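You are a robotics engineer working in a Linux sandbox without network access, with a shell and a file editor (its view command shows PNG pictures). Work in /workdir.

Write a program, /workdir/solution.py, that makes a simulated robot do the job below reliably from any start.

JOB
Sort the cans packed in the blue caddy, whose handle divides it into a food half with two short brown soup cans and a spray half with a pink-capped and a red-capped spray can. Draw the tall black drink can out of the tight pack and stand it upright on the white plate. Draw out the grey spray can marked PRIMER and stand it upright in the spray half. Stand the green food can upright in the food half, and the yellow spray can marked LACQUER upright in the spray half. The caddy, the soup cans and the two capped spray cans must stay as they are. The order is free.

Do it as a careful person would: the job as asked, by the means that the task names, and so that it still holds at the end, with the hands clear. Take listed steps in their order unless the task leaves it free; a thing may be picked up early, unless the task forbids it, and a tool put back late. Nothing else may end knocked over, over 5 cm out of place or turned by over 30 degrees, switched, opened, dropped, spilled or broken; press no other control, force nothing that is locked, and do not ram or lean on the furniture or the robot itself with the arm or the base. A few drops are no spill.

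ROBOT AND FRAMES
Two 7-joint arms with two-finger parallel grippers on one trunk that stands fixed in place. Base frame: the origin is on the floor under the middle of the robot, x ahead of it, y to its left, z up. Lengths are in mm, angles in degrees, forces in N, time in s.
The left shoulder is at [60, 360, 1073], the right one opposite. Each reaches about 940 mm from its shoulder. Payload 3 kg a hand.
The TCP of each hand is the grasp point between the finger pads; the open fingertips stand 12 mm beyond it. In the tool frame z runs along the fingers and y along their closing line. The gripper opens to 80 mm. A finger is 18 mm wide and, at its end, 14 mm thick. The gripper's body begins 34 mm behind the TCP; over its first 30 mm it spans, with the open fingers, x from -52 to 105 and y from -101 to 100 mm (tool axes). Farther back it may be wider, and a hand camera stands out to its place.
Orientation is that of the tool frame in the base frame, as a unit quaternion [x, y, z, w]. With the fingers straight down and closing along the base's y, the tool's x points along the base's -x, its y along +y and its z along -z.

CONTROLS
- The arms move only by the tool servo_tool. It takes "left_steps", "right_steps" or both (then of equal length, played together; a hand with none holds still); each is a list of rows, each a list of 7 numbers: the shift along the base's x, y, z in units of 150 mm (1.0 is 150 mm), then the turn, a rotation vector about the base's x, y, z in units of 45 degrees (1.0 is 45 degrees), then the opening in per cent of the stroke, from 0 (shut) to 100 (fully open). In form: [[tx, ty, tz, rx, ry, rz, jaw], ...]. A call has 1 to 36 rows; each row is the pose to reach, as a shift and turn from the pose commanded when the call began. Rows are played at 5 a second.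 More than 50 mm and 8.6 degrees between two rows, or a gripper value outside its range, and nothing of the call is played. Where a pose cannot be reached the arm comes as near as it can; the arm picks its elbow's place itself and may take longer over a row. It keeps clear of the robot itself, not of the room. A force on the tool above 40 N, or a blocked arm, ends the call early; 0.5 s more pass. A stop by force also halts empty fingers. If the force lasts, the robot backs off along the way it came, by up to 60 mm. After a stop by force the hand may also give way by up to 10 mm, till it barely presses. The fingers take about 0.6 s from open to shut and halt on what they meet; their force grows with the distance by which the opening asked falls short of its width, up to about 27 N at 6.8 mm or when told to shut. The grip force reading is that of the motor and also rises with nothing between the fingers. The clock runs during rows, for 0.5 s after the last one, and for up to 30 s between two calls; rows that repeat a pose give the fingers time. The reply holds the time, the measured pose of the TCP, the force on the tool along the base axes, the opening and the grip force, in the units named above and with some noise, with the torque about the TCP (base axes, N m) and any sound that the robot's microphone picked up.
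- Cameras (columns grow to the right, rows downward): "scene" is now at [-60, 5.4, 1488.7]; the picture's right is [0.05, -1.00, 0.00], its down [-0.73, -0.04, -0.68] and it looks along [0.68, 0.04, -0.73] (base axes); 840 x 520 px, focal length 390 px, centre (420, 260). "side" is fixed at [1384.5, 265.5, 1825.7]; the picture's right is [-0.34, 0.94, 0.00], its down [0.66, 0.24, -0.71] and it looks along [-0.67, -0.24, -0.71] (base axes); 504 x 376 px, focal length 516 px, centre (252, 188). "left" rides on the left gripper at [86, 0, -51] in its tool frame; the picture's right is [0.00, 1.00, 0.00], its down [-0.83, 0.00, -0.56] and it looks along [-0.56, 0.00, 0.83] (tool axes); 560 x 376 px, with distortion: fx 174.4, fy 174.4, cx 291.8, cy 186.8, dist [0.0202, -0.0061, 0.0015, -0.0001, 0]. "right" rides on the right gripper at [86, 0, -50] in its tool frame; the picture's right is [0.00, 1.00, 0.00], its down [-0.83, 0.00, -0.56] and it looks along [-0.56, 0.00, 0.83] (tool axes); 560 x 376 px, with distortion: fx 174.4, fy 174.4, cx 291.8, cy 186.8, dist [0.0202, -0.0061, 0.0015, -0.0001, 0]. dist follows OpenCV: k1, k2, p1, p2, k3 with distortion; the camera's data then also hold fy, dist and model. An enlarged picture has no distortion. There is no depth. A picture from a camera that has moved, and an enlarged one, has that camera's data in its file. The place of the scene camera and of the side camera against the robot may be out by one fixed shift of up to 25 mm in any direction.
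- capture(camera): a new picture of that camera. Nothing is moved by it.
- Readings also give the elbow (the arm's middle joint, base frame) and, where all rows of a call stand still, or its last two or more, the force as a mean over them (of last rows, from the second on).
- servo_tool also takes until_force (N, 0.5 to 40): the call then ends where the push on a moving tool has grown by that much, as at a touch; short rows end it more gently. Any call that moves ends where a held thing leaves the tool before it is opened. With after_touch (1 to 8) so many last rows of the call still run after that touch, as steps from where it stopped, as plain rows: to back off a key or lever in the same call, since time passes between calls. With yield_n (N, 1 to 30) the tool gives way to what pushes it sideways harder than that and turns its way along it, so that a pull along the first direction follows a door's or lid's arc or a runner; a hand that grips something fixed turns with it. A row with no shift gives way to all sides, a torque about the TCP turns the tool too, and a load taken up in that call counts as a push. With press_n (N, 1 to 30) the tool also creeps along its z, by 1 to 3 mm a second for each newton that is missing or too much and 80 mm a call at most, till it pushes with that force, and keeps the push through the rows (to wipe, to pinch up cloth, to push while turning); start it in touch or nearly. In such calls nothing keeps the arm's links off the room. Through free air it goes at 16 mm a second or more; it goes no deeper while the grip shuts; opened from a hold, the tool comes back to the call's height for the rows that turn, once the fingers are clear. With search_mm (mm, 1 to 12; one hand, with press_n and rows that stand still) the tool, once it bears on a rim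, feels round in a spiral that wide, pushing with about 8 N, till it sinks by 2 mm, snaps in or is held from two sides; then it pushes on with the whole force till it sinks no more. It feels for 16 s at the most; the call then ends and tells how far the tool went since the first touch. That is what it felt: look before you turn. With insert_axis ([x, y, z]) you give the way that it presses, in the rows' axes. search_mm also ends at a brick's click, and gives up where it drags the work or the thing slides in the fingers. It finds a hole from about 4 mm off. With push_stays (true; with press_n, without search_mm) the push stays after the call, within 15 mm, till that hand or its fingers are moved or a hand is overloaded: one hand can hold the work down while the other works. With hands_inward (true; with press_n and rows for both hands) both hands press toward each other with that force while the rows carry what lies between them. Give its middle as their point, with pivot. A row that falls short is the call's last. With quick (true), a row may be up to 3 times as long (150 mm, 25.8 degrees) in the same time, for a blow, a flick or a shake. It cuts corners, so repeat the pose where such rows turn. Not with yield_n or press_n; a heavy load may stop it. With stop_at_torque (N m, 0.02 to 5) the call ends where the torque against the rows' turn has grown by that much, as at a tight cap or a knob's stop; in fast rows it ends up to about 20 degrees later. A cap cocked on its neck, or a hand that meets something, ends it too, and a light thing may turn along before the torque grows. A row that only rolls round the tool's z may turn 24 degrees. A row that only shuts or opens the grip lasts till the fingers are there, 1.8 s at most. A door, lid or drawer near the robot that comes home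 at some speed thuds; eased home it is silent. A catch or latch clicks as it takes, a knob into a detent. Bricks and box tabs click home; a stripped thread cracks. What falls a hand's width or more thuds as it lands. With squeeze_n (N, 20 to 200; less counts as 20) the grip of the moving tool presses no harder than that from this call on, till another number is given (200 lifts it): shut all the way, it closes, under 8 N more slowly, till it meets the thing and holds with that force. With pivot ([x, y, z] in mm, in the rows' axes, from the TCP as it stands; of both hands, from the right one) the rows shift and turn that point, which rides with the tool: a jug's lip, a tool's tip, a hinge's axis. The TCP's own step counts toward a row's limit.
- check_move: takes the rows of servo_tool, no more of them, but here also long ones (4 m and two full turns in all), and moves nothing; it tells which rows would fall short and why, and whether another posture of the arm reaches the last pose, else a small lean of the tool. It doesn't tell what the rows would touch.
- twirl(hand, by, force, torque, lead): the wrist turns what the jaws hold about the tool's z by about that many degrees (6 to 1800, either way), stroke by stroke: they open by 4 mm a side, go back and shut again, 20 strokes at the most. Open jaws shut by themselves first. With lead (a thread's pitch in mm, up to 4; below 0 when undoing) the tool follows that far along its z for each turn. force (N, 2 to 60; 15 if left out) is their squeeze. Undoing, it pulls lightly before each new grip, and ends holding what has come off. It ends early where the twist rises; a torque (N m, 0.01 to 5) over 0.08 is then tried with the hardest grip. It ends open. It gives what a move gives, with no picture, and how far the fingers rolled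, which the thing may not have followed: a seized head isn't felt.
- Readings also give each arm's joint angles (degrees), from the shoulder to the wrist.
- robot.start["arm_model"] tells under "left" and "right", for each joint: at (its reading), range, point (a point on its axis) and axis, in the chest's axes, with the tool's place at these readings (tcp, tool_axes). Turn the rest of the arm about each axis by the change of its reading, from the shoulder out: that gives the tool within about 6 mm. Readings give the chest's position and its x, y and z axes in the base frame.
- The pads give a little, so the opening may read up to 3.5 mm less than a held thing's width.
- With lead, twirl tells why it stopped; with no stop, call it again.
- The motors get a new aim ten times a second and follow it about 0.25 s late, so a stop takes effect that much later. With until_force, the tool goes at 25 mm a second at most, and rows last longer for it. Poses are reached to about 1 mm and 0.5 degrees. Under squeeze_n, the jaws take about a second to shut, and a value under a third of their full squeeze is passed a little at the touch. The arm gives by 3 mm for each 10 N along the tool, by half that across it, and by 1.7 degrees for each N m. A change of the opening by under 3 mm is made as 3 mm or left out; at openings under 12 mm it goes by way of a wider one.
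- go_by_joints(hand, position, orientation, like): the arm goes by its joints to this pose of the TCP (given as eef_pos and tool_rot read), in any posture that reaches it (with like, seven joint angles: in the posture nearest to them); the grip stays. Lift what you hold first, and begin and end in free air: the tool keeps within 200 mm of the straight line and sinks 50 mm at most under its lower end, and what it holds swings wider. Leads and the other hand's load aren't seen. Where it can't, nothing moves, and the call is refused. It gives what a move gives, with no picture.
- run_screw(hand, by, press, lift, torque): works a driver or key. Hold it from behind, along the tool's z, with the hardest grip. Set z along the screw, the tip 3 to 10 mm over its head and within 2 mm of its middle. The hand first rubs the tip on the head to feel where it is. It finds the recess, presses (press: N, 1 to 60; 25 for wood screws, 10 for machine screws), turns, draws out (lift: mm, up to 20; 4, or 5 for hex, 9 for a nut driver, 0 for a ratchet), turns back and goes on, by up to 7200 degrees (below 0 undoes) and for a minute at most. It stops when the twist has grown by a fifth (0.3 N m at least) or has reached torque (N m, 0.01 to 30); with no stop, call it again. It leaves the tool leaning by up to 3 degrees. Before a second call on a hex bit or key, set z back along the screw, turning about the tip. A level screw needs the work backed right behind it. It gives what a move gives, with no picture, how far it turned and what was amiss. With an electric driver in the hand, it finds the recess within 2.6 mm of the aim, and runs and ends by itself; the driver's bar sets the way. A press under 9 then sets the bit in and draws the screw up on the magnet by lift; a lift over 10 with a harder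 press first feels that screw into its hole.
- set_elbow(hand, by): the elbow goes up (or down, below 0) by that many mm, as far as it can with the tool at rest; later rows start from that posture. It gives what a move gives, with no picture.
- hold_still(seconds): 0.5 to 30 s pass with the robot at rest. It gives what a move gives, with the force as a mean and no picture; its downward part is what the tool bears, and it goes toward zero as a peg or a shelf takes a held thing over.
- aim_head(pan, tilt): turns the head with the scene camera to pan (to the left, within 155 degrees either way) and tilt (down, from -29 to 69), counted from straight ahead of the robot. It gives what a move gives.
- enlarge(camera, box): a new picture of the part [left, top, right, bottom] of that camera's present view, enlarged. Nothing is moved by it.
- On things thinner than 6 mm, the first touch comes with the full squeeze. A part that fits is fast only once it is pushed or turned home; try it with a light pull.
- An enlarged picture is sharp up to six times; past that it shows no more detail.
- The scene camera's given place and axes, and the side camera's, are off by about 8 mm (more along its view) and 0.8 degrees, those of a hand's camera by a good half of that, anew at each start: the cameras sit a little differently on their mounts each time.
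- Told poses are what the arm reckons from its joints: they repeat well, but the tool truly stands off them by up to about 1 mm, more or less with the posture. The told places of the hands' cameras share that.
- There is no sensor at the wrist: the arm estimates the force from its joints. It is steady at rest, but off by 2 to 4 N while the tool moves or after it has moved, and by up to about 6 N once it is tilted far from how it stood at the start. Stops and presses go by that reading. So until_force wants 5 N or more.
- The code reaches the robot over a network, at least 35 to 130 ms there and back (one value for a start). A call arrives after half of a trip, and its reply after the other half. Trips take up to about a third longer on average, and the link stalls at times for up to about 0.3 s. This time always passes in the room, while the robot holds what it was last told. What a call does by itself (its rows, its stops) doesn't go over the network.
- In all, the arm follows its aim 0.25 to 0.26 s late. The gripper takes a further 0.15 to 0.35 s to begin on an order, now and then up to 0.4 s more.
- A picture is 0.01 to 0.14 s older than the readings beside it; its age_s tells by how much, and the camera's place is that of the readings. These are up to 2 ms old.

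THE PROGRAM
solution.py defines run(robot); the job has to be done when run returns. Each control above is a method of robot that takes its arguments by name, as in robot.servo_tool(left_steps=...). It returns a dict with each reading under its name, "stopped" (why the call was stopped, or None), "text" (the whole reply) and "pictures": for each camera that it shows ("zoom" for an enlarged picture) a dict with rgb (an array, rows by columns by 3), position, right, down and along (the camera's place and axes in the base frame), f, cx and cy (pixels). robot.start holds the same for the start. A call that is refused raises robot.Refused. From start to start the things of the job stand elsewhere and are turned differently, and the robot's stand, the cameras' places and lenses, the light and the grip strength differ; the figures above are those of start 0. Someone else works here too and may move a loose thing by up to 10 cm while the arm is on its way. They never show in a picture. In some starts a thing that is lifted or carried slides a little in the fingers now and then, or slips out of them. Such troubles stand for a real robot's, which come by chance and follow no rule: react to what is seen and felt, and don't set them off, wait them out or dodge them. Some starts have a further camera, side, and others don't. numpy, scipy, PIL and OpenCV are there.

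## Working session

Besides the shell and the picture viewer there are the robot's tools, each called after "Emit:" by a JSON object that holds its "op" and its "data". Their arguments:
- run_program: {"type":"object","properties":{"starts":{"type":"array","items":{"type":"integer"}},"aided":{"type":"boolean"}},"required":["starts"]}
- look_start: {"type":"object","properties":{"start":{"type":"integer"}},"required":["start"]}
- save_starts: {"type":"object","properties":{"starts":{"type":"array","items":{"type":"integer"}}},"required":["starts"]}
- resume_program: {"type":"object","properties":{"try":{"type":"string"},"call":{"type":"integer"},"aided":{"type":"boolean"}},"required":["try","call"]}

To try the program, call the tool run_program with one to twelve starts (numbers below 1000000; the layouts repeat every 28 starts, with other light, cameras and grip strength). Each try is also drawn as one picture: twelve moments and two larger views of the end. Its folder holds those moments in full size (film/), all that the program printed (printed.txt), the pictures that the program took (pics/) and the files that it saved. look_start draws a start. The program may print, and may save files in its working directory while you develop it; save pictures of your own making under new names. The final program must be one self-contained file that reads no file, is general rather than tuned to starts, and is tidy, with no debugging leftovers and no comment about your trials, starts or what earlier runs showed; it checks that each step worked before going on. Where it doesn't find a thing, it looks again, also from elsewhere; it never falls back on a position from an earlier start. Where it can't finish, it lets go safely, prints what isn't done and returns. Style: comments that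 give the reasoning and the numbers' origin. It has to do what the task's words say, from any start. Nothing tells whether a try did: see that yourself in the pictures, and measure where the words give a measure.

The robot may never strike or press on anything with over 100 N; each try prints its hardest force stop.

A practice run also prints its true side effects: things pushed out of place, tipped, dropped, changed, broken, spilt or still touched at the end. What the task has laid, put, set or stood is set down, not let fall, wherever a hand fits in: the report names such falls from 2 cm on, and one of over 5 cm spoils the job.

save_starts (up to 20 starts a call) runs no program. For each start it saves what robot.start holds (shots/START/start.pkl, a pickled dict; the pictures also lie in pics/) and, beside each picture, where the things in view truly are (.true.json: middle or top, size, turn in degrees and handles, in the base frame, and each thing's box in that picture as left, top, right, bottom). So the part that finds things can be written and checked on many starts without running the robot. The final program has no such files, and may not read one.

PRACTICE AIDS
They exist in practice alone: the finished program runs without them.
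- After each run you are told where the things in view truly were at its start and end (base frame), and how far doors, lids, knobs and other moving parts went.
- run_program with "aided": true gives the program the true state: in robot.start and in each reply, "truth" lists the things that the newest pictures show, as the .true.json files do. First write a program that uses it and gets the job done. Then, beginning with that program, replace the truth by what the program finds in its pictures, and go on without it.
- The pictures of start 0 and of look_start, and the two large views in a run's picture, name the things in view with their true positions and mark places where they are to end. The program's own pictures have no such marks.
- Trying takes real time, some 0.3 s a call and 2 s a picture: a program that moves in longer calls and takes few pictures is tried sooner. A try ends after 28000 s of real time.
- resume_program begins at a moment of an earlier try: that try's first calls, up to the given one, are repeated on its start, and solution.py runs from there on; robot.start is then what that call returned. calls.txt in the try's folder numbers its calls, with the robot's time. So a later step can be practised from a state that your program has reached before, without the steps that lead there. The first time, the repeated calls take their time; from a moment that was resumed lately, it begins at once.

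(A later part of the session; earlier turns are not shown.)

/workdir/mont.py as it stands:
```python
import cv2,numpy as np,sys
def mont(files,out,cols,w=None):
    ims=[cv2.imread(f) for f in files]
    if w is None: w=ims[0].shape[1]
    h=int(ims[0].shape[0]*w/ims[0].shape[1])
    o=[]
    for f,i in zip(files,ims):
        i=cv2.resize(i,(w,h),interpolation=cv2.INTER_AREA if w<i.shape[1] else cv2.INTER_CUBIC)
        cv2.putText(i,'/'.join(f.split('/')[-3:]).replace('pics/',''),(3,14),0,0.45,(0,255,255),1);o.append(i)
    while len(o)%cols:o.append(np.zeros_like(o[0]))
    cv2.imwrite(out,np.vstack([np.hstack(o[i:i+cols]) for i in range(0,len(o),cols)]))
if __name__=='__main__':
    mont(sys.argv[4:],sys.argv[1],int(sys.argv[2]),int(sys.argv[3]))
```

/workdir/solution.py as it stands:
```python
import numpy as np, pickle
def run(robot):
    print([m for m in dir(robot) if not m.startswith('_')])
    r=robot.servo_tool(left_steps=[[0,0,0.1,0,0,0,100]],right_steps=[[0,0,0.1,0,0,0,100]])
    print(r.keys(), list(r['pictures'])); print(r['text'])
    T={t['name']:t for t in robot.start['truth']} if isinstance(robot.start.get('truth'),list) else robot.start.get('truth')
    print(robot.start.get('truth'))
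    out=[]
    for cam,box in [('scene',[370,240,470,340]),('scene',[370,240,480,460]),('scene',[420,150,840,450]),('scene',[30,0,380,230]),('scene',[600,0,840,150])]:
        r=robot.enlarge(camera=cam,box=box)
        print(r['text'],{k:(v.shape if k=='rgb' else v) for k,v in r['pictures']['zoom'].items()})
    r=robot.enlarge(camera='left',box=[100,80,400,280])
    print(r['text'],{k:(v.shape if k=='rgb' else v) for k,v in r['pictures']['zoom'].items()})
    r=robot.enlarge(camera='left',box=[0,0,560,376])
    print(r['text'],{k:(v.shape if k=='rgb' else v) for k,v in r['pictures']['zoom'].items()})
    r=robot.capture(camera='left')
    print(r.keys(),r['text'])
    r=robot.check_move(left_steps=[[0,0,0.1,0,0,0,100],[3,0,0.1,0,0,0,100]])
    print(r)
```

View /workdir/v/m1.png

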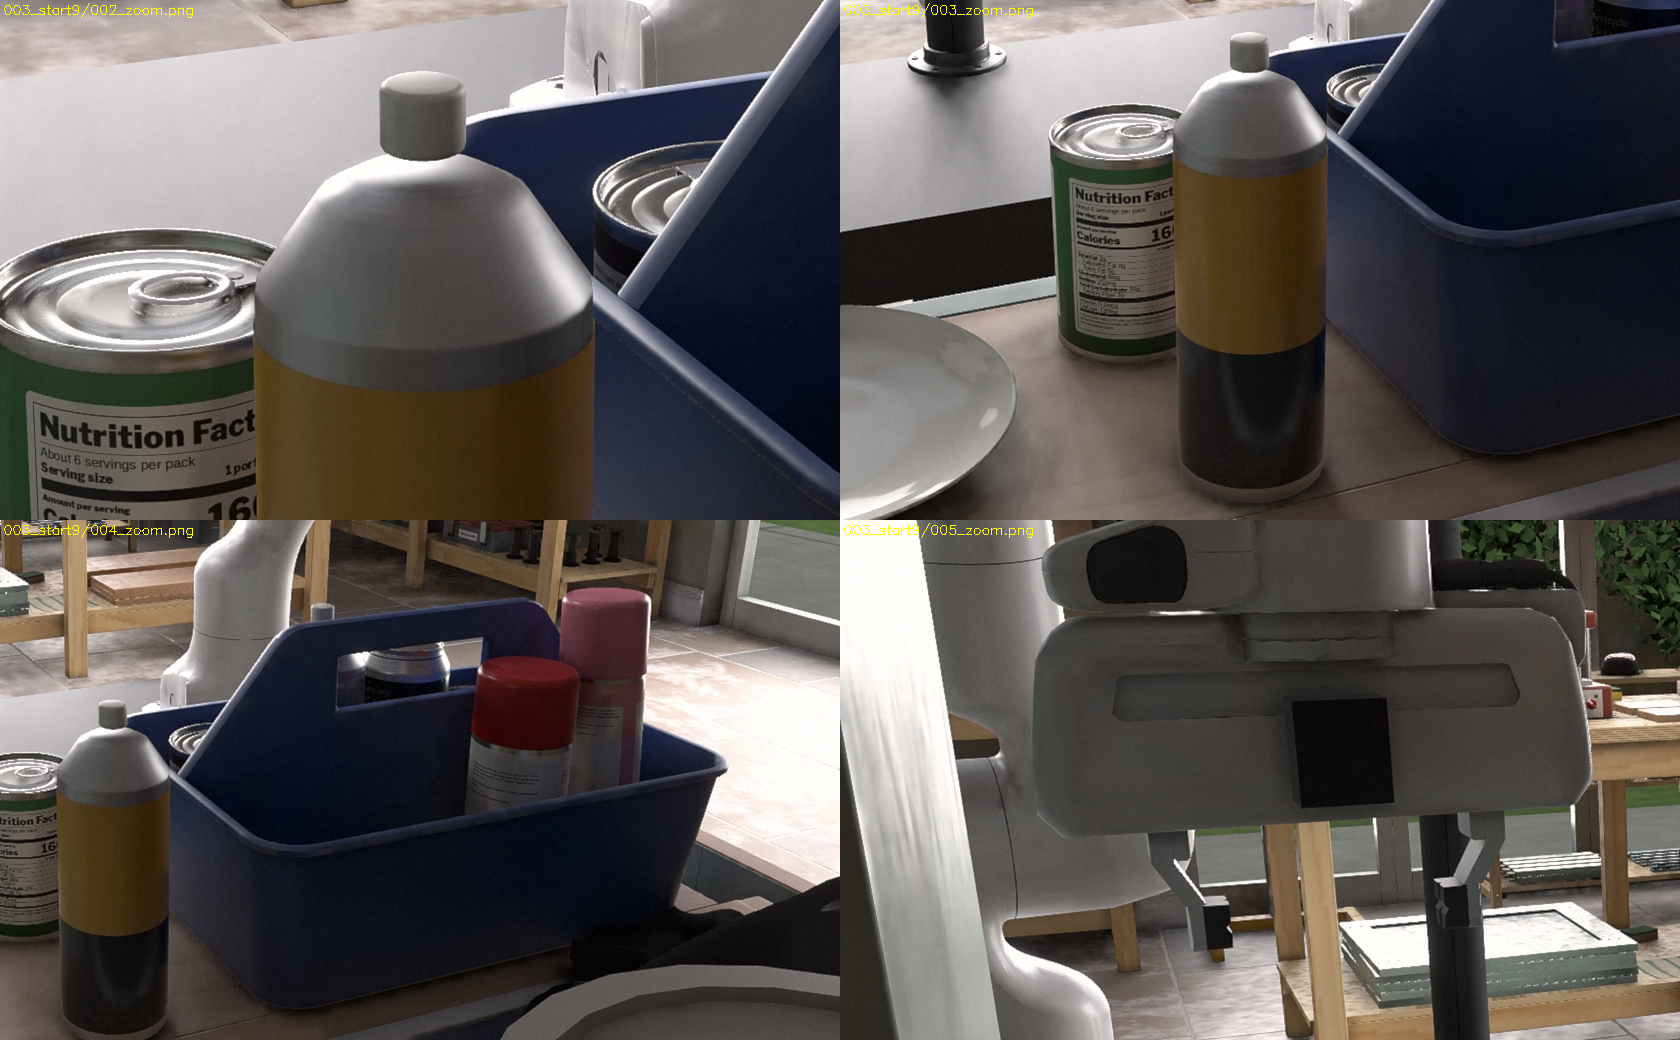

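```bash
cd /workdir; mkdir -p dev; cat > dev/lib0.py <<'E'
import numpy as np, pickle, cv2
from scipy.spatial.transform import Rotation as Rot
def unit(v):
    v=np.asarray(v,float); return v/np.linalg.norm(v)
def frame(z,y):
    z=unit(z); y=np.asarray(y,float); y=unit(y-z*(y@z)); return np.column_stack([np.cross(y,z),y,z])
def grasp_rot(yaw,pitch,cam_up=True):
    a,p=np.radians(yaw),np.radians(pitch)
    z=[np.cos(a)*np.cos(p),np.sin(a)*np.cos(p),-np.sin(p)]
    y=np.array([-np.sin(a),np.cos(a),0])
    return frame(z,-y if cam_up else y)
class Arm:
    def __init__(s,robot,side,shared):
        s.robot,s.side,s.sh=robot,side,shared; s.jaw=100 if shared['r'][side+'_gripper_width']>78 else 0
    def g(s,k): return np.array(s.sh['r'][s.side+'_'+k])
    @property
    def p(s): return s.g('eef_pos')
    @property
    def R(s): return Rot.from_quat(s.g('tool_rot')).as_matrix()
    def rows(s,p,R,jaw,step=30,turn=7,hold=1):
        d=(s.p if p is None else np.asarray(p,float))-s.p
        rv=np.zeros(3) if R is None else Rot.from_matrix(R@s.R.T).as_rotvec(degrees=True)
        n=max(1,int(np.ceil(max(np.linalg.norm(d)/step,np.linalg.norm(rv)/turn))))
        return [[*(d*min(i,n)/n/150),*(rv*min(i,n)/n/45),jaw] for i in range(1,n+1+hold)]
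    def go(s,p=None,R=None,jaw=None,step=30,turn=7,hold=1,**kw):
        if jaw is not None: s.jaw=jaw
        while True:
            rows=s.rows(p,R,s.jaw,step,turn,hold)
            r=s.robot.servo_tool(**{s.side+'_steps':[[float(x) for x in q] for q in rows[:36]]},**kw); s.sh['r']=r
            if r['stopped'] or len(rows)<=36: break
        if r['stopped']: print('STOP',r['stopped'])
        return r
    def show(s,tag=''):
        print(tag,s.side,'t',s.sh['r']['time_s'],'p',s.p,'F',s.g('wrist_force'),'T',s.g('torque'),'w',s.g('gripper_width'),'ff',s.g('finger_force'),'q',s.g('joint angles'))
def proj(c,P):
    d=np.asarray(P,float)-c['position']; x=d@c['right']/(d@c['along']); y=d@c['down']/(d@c['along'])
    if 'dist' in c:
        k1,k2,p1,p2,k3=c['dist']; r2=x*x+y*y; k=1+k1*r2+k2*r2*r2+k3*r2**3
        x,y=x*k+2*p1*x*y+p2*(r2+2*x*x), y*k+p1*(r2+2*y*y)+2*p2*x*y
    return np.stack([c['cx']+c['f']*x,c['cy']+c.get('fy',c['f'])*y],-1)
def zoom_at(robot,name,c,P,half):
    u=proj(c,P); h=half*c['f']/((np.asarray(P)-c['position'])@c['along']); H,W=c['rgb'].shape[:2]
    box=[max(0,u[0]-h),max(0,u[1]-h*H/W),min(W,u[0]+h),min(H,u[1]+h*H/W)]
    return robot.enlarge(camera=name,box=[int(b) for b in box])['pictures']['zoom']
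def things(r):
    T={}
    for t in r['truth']:
        if 'centre' in t: T[t['name']]=t
    return T
def setup(robot):
    sh={'r':robot.start}; return Arm(robot,'left',sh),Arm(robot,'right',sh)
E
cat > dev/e1.py <<'E'
def run(robot):
    L,Rr=setup(robot); sc=robot.start['pictures']['scene']; out=[]
    T=things(robot.start)
    Rr.go([450,-220,1200])
    P=np.array([680,30,1190.]); v=unit(sc['position']-P)
    def shot(tag,half=150,off=-50):
        c=zoom_at(robot,'scene',sc,L.p+L.R[:,2]*off,half); out.append((tag,c,L.p,L.R)); L.show(tag)
    dn=np.array([0,0,-1.]); z=unit(dn-v*(dn@v))
    L.go(P,frame(z,np.cross(z,-v)*1)); shot('front',170)
    L.go(P,frame(z,v)); shot('side',200,-70); shot('sidez',90,-30)
    L.go(P,frame(z,-np.cross(z,-v)*1)); shot('back',170)
    L.go(P,frame(z,v)); 
    L.go(P,frame(z,v),jaw=0,hold=5); shot('side0',90,-30)
    L.go(P,frame(z,np.cross(z,-v)*1)); shot('front0',60,-10)
    L.go(P,frame(v,[0,1,0]),jaw=100); shot('tip',170,-34)
    pickle.dump(out,open('hand.pkl','wb'))
    # probe the lacquer can's collision profile
    L.go([450,300,1200],grasp_rot(0,90,False))
    c=np.array(T['lacquer spray can']['centre'])
    Rr.go([c[0],c[1],1100]); Rr.go([c[0],c[1],1060],grasp_rot(0,90,False)); Rr.go([c[0],c[1],1060],grasp_rot(0,90,False))
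    for z in [1030,1024,1020,1016,1013,1010,1008]:
        Rr.go([c[0],c[1],z],step=5,jaw=100)
        r=Rr.go(jaw=0,hold=8,squeeze_n=20); Rr.show(z)
        r=robot.capture(camera='right'); t=things(r); print(t['lacquer spray can']['centre'],t['lacquer spray can']['tilt'],t['lacquer can button']['now'])
        Rr.go(jaw=100,hold=4)
    Rr.go([c[0],c[1],1100])
E
cat dev/lib0.py dev/e1.py > solution.py
```

```text
(no output)
```

Emit:
{"op": "run_program", "data": {"starts": [9], "aided": true}}

```text
start 9: the program ran to its end; ended at 91 s after 48 calls; force stops 0; side effects: none; picture: runs/004_start9/film.png
truly, at the start (base frame, mm): drink can middle [562.0, 226.0, 926.0], turned -90.0 degrees; side plate middle [600.0, -245.0, 849.0], turned -102.0 degrees; primer spray can middle [561.0, 154.0, 934.0], turned -90.0 degrees; caddy top [679.0, 189.0, 844.0], turned -90.0 degrees; can of green lentils middle [552.0, -70.0, 894.0], turned -168.0 degrees; lacquer spray can middle [690.0, -60.0, 930.0], turned -90.0 degrees; lid middle [672.0, 306.0, 1035.0], turned -90.0 degrees; lacquer can button middle [690.0, -60.0, 1032.0], slid to -0.0 (shut 0.0, open 4.0); lid middle [678.0, 239.0, 997.0], turned -90.0 degrees; primer can button middle [561.0, 154.0, 1037.0], slid to -0.0 (shut 0.0, open 4.0); air freshener can middle [677.0, 308.0, 943.0], turned -90.0 degrees; penetrating oil can middle [679.0, 239.0, 925.0], turned -90.0 degrees; can of soup middle [562.0, 303.0, 898.0], turned -90.0 degrees; carry caddy middle [620.0, 190.0, 945.0], turned -90.0 degrees; can of soup middle [561.0, 77.0, 898.0], turned -90.0 degrees; hard hat middle [955.0, 250.0, 911.0], turned -60.0 degrees
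truly, at the end (base frame, mm): drink can middle [562.0, 226.0, 926.0], turned -90.0 degrees; side plate middle [600.0, -245.0, 849.0], turned -102.0 degrees; primer spray can middle [561.0, 154.0, 934.0], turned -90.0 degrees; caddy top [679.0, 189.0, 844.0], turned -90.0 degrees; can of green lentils middle [552.0, -70.0, 894.0], turned -168.0 degrees; lacquer spray can middle [691.0, -60.0, 930.0], turned -90.0 degrees; lacquer can button middle [691.0, -60.0, 1033.0], slid to -0.0 (shut 0.0, open 4.0); primer can button middle [561.0, 154.0, 1037.0], slid to -0.0 (shut 0.0, open 4.0); lid middle [672.0, 306.0, 1035.0], turned -90.0 degrees; can of soup middle [561.0, 77.0, 898.0], turned -90.0 degrees; lid middle [678.0, 239.0, 997.0], turned -90.0 degrees; can of soup middle [562.0, 303.0, 898.0], turned -90.0 degrees; carry caddy middle [620.0, 190.0, 945.0], turned -90.0 degrees; air freshener can middle [677.0, 308.0, 943.0], turned -90.0 degrees; penetrating oil can middle [679.0, 239.0, 925.0], turned -90.0 degrees; paint tin handle middle [1085.0, -80.0, 985.0], turned to -0.0 degrees (shut 0.0, open 205.0)
truly, parts that move: lacquer can button slides from 0 (shut) to 4 (open) mm: -0 at the start, -0 to 0.1 on the way, -0 at the end; primer can button slides from 0 (shut) to 4 (open) mm: -0 at the start, -0 to -0 on the way, -0 at the end; paint tin handle turns from 0 (shut) to 205 (open) degrees: -0 at the start, -0 to -0 on the way, -0 at the end
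front left t 5.0 p [ 680.4   29.7 1189.6] F [-0.9 -1.2 -1.1] T [ 0.1  -0.12 -0.16] w 80.1 ff 0.0 q [17.5 24.4 14.4 69.9 -6.1 79.9  3.4]
side left t 8.5 p [ 679.5   30.5 1190.3] F [-2.7 -0.9 -1.8] T [ 0.02 -0.26 -0.16] w 80.1 ff 0.1 q [  9.5  25.5  25.6  69.9 -11.1  80.5 -84.7]
sidez left t 8.5 p [ 679.5   30.5 1190.3] F [-2.7 -0.9 -1.8] T [ 0.02 -0.26 -0.16] w 80.1 ff 0.1 q [  9.5  25.5  25.6  69.9 -11.1  80.5 -84.7]
back left t 12.2 p [ 680.4   30.4 1189.7] F [ 0.9 -1.2 -2.6] T [ 0.    0.07 -0.02] w 80.1 ff 0.1 q [   1.3   27.5   37.5   70.2  -17.    80.6 -172. ]
side0 left t 17.4 p [ 680.1   29.9 1190.5] F [ 0.2 -1.7 -0.6] T [ 0.07  0.02 -0.06] w 0.0 ff 34.7 q [ 10.   25.6  25.   69.6 -10.8  80.5 -84.7]
front0 left t 20.9 p [ 679.8   29.6 1189.6] F [ 0.3  0.1 -3.2] T [-0.11 -0.03 -0.15] w 0.0 ff 34.4 q [18.4 24.4 13.3 69.8 -5.8 80.1  3.1]
tip left t 26.6 p [ 679.5   30.2 1190.5] F [-0.6  2.5 -1.9] T [-0.08 -0.03 -0.55] w 80.1 ff 0.1 q [104.5  74.6 -97.4 115.5 163.7  39.9 -94. ]
1030 right t 43.7 p [ 689.3  -59.3 1033.3] F [-1.   1.1  5.2] T [-0.16  0.17 -0.06] w 15.6 ff 16.9 q [16.3 28.7 11.7 84.5 -6.  67.  28.9]
[690.0, -59.0, 930.0] 0 0.1
1024 right t 52.1 p [ 690.   -59.9 1022.5] F [-0.9  2.5  4.1] T [0.   0.11 0.11] w 48.1 ff 16.4 q [16.3 29.4 11.5 85.  -6.2 66.1 28.9]
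[690.0, -59.0, 930.0] 0 -0.0
1020 right t 59.6 p [ 690.4  -59.4 1022.4] F [-1.5  0.9  5.6] T [-0.22  0.1   0.11] w 48.1 ff 17.2 q [16.4 29.5 11.5 84.8 -6.3 66.2 29. ]
[691.0, -60.0, 930.0] 0 -0.0
1016 right t 67.8 p [ 689.6  -60.  1014.5] F [-1.3  1.5  3.6] T [-0.11 -0.02  0.11] w 58.8 ff 17.8 q [16.3 29.7 11.5 85.7 -6.1 65.1 28.8]
[690.0, -60.0, 930.0] 0 -0.0
1013 right t 74.4 p [ 689.8  -59.8 1015.5] F [-1.   0.7  4.3] T [-0.1   0.2   0.25] w 56.9 ff 16.4 q [16.5 29.7 11.4 85.5 -6.4 65.4 29.1]
[690.0, -60.0, 930.0] 0 -0.0
1010 right t 81.5 p [ 690.5  -59.8 1007.5] F [1.2 2.  1.1] T [-0.14  0.16  0.21] w 63.2 ff 16.9 q [16.5 30.2 11.3 85.9 -6.5 64.5 29.1]
[691.0, -60.0, 930.0] 0 -0.0
1008 right t 87.9 p [ 689.9  -60.4 1008.5] F [1.  2.3 0.2] T [-0.32  0.22  0.24] w 63.2 ff 17.1 q [16.5 30.  11.3 86.  -6.5 64.6 29.1]
[691.0, -60.0, 930.0] 0 -0.0
```

```bash
cd /workdir; cat > dev/viewhand.py <<'E'
import pickle,cv2,numpy as np,sys
sys.path.insert(0,'dev'); from lib0 import *
out=pickle.load(open('runs/004_start9/hand.pkl','rb'))
ims=[]
for tag,c,p,R in out:
    # rectify on to a tool plane, with a mm grid
    v=R.T@unit(c['position']-p); ax=np.argmax(abs(v)); a,b=[i for i in range(3) if i!=ax]
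    S=2.6 if tag in('front','side','back','tip') else 6
    W,H=840,560
    u,w=np.meshgrid((np.arange(W)-W/2)/S,(np.arange(H)-H/2)/S)
    off=-70 if S<3 and tag!='tip' else (-25 if tag!='tip' else 0)
    if tag=='tip': a,b=1,0
    P=np.zeros((H,W,3)); P[...,a]=u; P[...,b]=w+off
    uv=proj(c,P@R.T+p).astype(np.float32)
    im=cv2.remap(np.ascontiguousarray(c['rgb'][...,::-1]),uv[...,0]-.5,uv[...,1]-.5,cv2.INTER_CUBIC)
    im=(255*(im/255.)**0.7).astype(np.uint8)
    st=20 if S<3 else 10
    for k in range(-200,200,st):
        x=int(W/2+k*S); y=int(H/2+(k-off)*S)
        o=im.copy(); cv2.line(o,(x,0),(x,H),(0,255,0),1); cv2.line(o,(0,y),(W,y),(0,255,0),1); im=cv2.addWeighted(im,.75,o,.25,0)
        cv2.putText(im,str(k),(x-8,H-4),0,.35,(0,0,255)); cv2.putText(im,str(k),(0,y+3),0,.35,(0,0,255))
    cv2.putText(im,tag+' h='+'xyz'[a],(30,20),0,.6,(255,0,0),2); ims.append(im)
ims.append(np.zeros_like(im))
cv2.imwrite('v/m1.png',np.vstack([np.hstack(ims[0:2]),np.hstack(ims[2:4])]))
cv2.imwrite('v/m2.png',np.vstack([np.hstack(ims[4:6]),np.hstack(ims[6:8])]))
E
python3 dev/viewhand.py
```

```text
(no output)
```

View /workdir/v/m1.png

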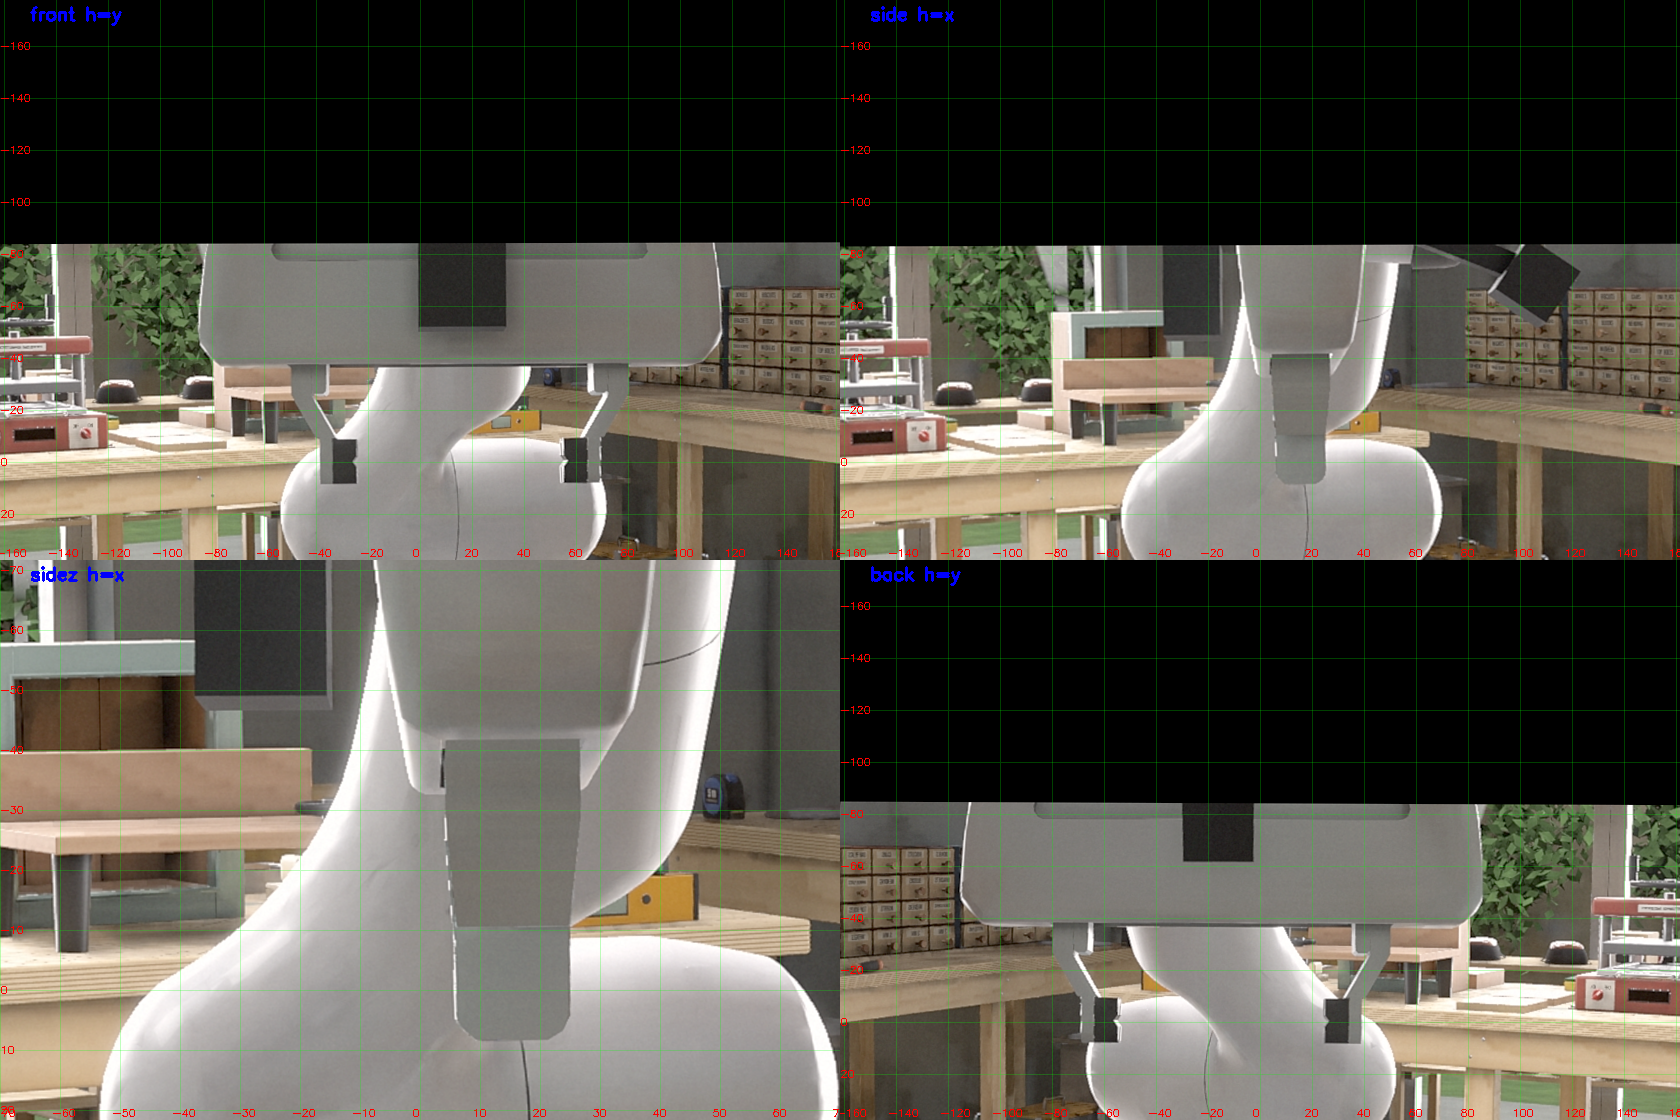

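View /workdir/v/m2.png

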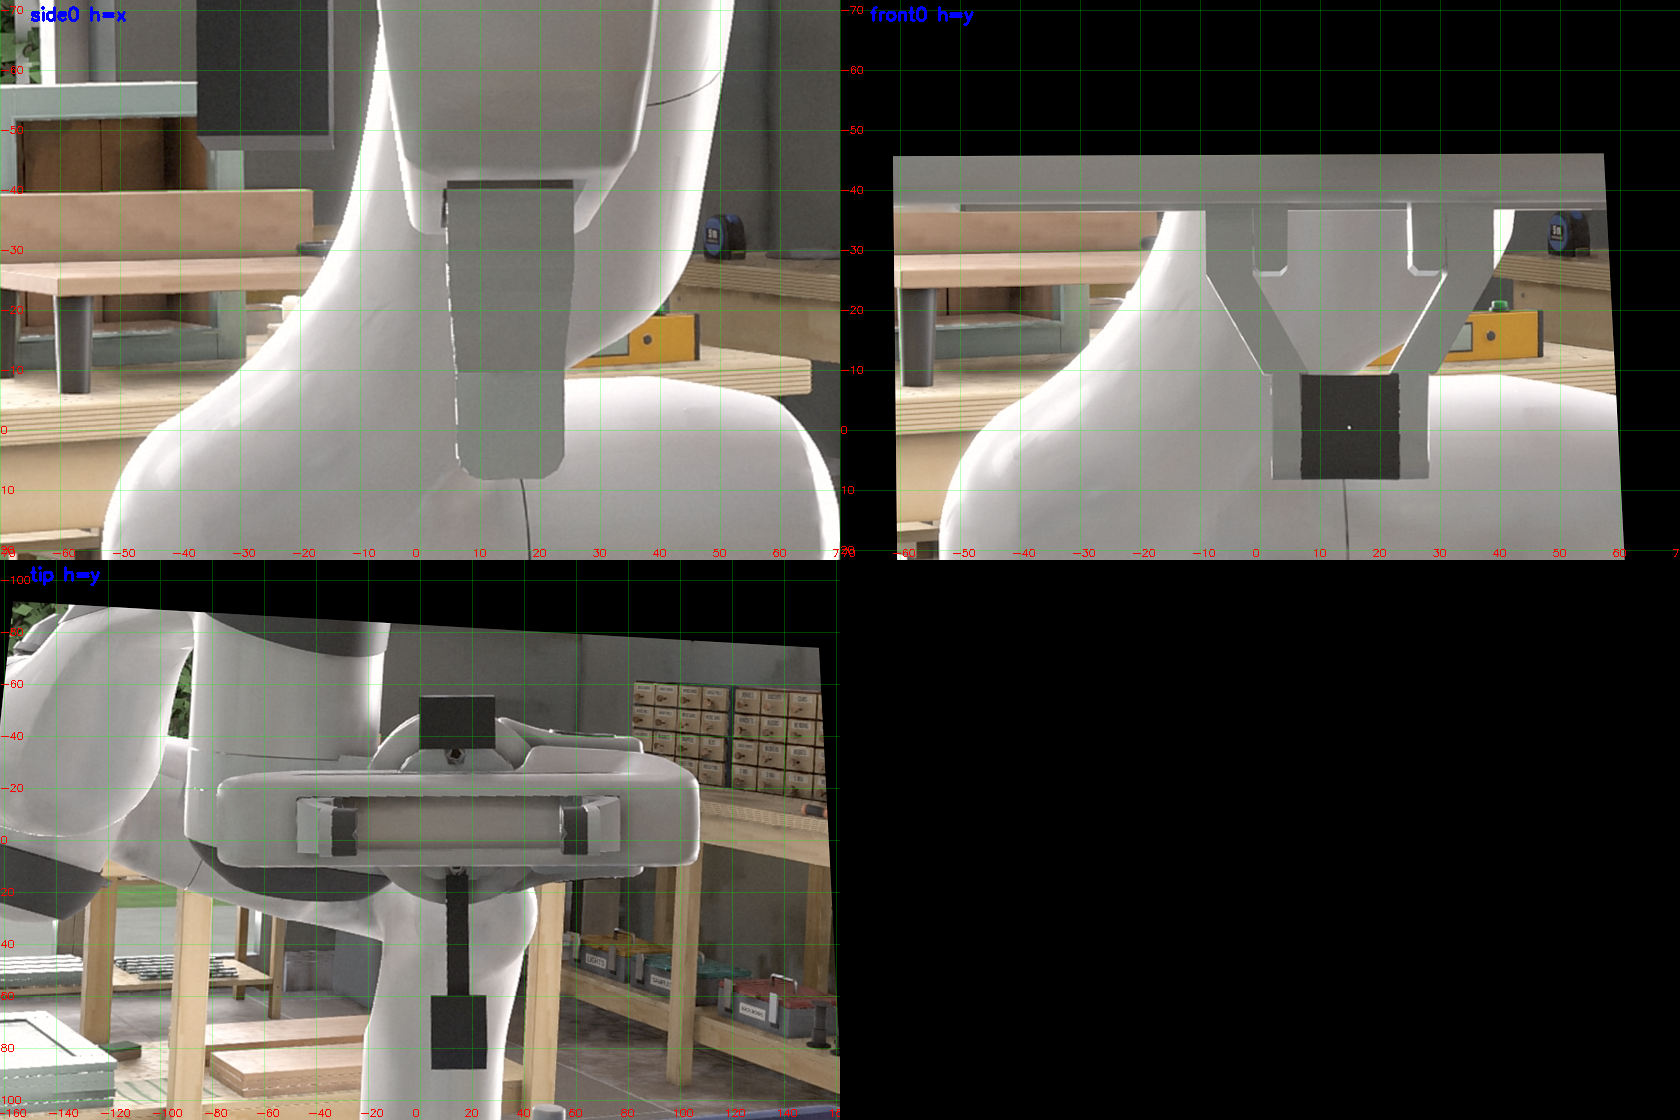

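```bash
cd /workdir; cat >> dev/lib0.py <<'E'
def shift(A,d=(0,0,0),n=1,hold=1,jaw=None,**kw):
    if jaw is not None: A.jaw=jaw
    d=np.asarray(d,float)
    rows=[[*[float(x) for x in d*min(i,n)/n/150],0,0,0,float(A.jaw)] for i in range(1,n+1+hold)]
    r=A.robot.servo_tool(**{A.side+'_steps':rows},**kw); A.sh['r']=r; return r
E
cat > dev/e2.py <<'E'
def run(robot):
    L,Rr=setup(robot); T=things(robot.start); C=np.array(T['carry caddy']['centre']); C[2]=0
    Rr.go([450,-220,1200]); out=[]
    def shot(tag):
        c=robot.capture(camera='left')['pictures']['left']; z=robot.enlarge(camera='left',box=[140,60,420,250])['pictures']['zoom']
        out.append((tag,c,z,L.p,L.R))
    L.go(C+[-100,0,1150],grasp_rot(0,90,False)); shot('a')
    L.go(C+[0,0,1150],grasp_rot(0,90,False)); shot('b')
    L.go(C+[90,0,1150],grasp_rot(0,90,False)); shot('c')
    pickle.dump(out,open('cad.pkl','wb'))
    L.go(C+[0,-60,1100],grasp_rot(-90,90,False),jaw=0)
    def touch(x,y,z0,depth=30):
        L.go(C+[x,y,z0+12]); L.go(C+[x,y,z0+12])
        r=shift(L,[0,0,-depth],n=34,until_force=5)
        print('touch',x,y,'tip z',round(L.p[2]-12,1),np.round(L.p-C,1),L.g('wrist_force'),r['stopped'])
        shift(L,[0,0,15]); 
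    for y,z in [(-60,1060),(-80,1060),(-95,1060),(-110,1055),(-125,1045),(-140,1030),(-155,1010),(-170,995)]:
        touch(0,y,z,35)
    L.go(C+[0,-170,1080]); L.go(C+[70,-176,1080]); touch(70,-176,980,35)
    L.go(C+[70,-176,1080]); L.go(C+[-126,-120,1080],grasp_rot(0,90,False)); touch(-126,-120,980,35)
    L.go(C+[-126,-120,1100]); 
    L.go(C+[0,-50,1100],grasp_rot(-90,90,False),jaw=40); L.go(C+[0,-50,1100]);L.go(C+[0,-50,1042]); shift(L,hold=8,jaw=0,squeeze_n=20); L.show('handle'); shift(L,hold=4,jaw=40); L.go(C+[0,-50,1100])
    print(things(robot.capture(camera='left'))['carry caddy'])
E
cat dev/lib0.py dev/e2.py > solution.py
```

```text
(no output)
```

Emit:
{"op": "run_program", "data": {"starts": [9], "aided": true}}

```text
start 9: the program ran to its end; ended at 104 s after 63 calls; force stops 0; side effects: none; picture: runs/005_start9/film.png
truly, at the start (base frame, mm): drink can middle [562.0, 226.0, 926.0], turned -90.0 degrees; side plate middle [600.0, -245.0, 849.0], turned -102.0 degrees; primer spray can middle [561.0, 154.0, 934.0], turned -90.0 degrees; caddy top [679.0, 189.0, 844.0], turned -90.0 degrees; can of green lentils middle [552.0, -70.0, 894.0], turned -168.0 degrees; lacquer spray can middle [690.0, -60.0, 930.0], turned -90.0 degrees; lid middle [672.0, 306.0, 1035.0], turned -90.0 degrees; lacquer can button middle [690.0, -60.0, 1032.0], slid to -0.0 (shut 0.0, open 4.0); lid middle [678.0, 239.0, 997.0], turned -90.0 degrees; primer can button middle [561.0, 154.0, 1037.0], slid to -0.0 (shut 0.0, open 4.0); air freshener can middle [677.0, 308.0, 943.0], turned -90.0 degrees; penetrating oil can middle [679.0, 239.0, 925.0], turned -90.0 degrees; can of soup middle [562.0, 303.0, 898.0], turned -90.0 degrees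; carry caddy middle [620.0, 190.0, 945.0], turned -90.0 degrees; can of soup middle [561.0, 77.0, 898.0], turned -90.0 degrees; hard hat middle [955.0, 250.0, 911.0], turned -60.0 degrees
truly, at the end (base frame, mm): drink can middle [563.0, 224.0, 926.0], turned -91.0 degrees; side plate middle [600.0, -245.0, 849.0], turned -102.0 degrees; primer spray can middle [561.0, 152.0, 934.0], turned -91.0 degrees; caddy top [681.0, 186.0, 844.0], turned -91.0 degrees; can of green lentils middle [552.0, -70.0, 894.0], turned -168.0 degrees; lacquer spray can middle [690.0, -60.0, 930.0], turned -90.0 degrees; primer can button middle [560.0, 152.0, 1037.0], slid to -0.0 (shut 0.0, open 4.0); lid middle [680.0, 235.0, 997.0], turned -91.0 degrees; lid middle [686.0, 308.0, 1034.0], turned -90.0 degrees; carry caddy middle [622.0, 187.0, 945.0], turned -91.0 degrees; penetrating oil can middle [681.0, 235.0, 925.0], turned -91.0 degrees; can of soup middle [560.0, 75.0, 898.0], turned -91.0 degrees; lacquer can button middle [690.0, -60.0, 1033.0], slid to -0.0 (shut 0.0, open 4.0); air freshener can middle [686.0, 308.0, 942.0], turned -90.0 degrees; can of soup middle [565.0, 301.0, 898.0], turned -91.0 degrees; hard hat middle [955.0, 250.0, 911.0], turned -60.0 degrees
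truly, parts that move: lacquer can button slides from 0 (shut) to 4 (open) mm: -0 at the start, -0 to -0 on the way, -0 at the end; primer can button slides from 0 (shut) to 4 (open) mm: -0 at the start, -0 to -0 on the way, -0 at the end
line, as far along as the tool got
touch 0 -80 tip z 1050.8 [ 4.0000e-01 -7.9900e+01  1.0628e+03] [-0.4 -3.   0.3] stopped in row 12 (left hand): the force on the tool changed by as much as was asked; the commanded pose now lies on the row's line, as far along as the tool got
touch 0 -95 tip z 1050.8 [ 2.0000e-01 -9.5100e+01  1.0628e+03] [ 0.6 -0.7 -2.1] stopped in row 14 (left hand): the force on the tool changed by as much as was asked; the commanded pose now lies on the row's line, as far along as the tool got
touch 0 -110 tip z 1045.7 [ 2.0000e-01 -1.0990e+02  1.0577e+03] [-0.2 -2.1  1.2] stopped in row 12 (left hand): the force on the tool changed by as much as was asked; the commanded pose now lies on the row's line, as far along as the tool got
touch 0 -125 tip z 1031.0 [-8.000e-01 -1.256e+02  1.043e+03] [-0.2 -4.5  1.7] stopped in row 17 (left hand): the force on the tool changed by as much as was asked; the commanded pose now lies on the row's line, as far along as the tool got
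touch 0 -140 tip z 1012.2 [-2.0000e-01 -1.4070e+02  1.0242e+03] [ 0.6 -4.2 -0.6] stopped in row 21 (left hand): the force on the tool changed by as much as was asked; the commanded pose now lies on the row's line, as far along as the tool got
touch 0 -155 tip z 993.4 [-4.0000e-01 -1.5610e+02  1.0054e+03] [ 0.5 -4.   0.4] stopped in row 20 (left hand): the force on the tool changed by as much as was asked; the commanded pose now lies on the row's line, as far along as the tool got
touch 0 -170 tip z 988.2 [   1.1 -169.4 1000.2] [-1.4 -2.4 -1.5] stopped in row 10 (left hand): the force on the tool changed by as much as was asked; the commanded pose now lies on the row's line, as far along as the tool got
touch 70 -176 tip z 957.7 [  70.3 -177.   969.7] [-1.5 -1.7  1.4] stopped in row 25 (left hand): the force on the tool changed by as much as was asked; the commanded pose now lies on the row's line, as far along as the tool got
touch -126 -120 tip z 957.2 [-125.3 -119.7  969.2] [-1.8  0.  -0.2] stopped in row 25 (left hand): the force on the tool changed by as much as was asked; the commanded pose now lies on the row's line, as far along as the tool got
handle left t 100.8 p [ 619.8  139.9 1043.1] F [ 1.1 -2.1  1.5] T [ 0.15 -0.08 -0.36] w 12.2 ff 16.5 q [ 11.1  10.7  10.9 109.2  -2.4  60.2 -67.3]
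{'name': 'carry caddy', 'centre': [622.0, 187.0, 945.0], 'size': [360.0, 260.0, 210.0], 'yaw': -91.0, 'tilt': 0, 'foot_top_z': [839.0, 1051.0], 'handles': [[621.0, 187.0, 1038.0]]}
```

```bash
cd /workdir; ls runs/005_start9/pics | grep png; python3 mont.py v/m1.png 2 840 $(ls runs/005_start9/pics/*.png | grep -v 000_ | head -6)
```

```text
000_left.png
000_right.png
000_scene.png
000_side.png
003_left.png
004_zoom.png
007_left.png
008_zoom.png
010_left.png
011_zoom.png
079_left.png
```

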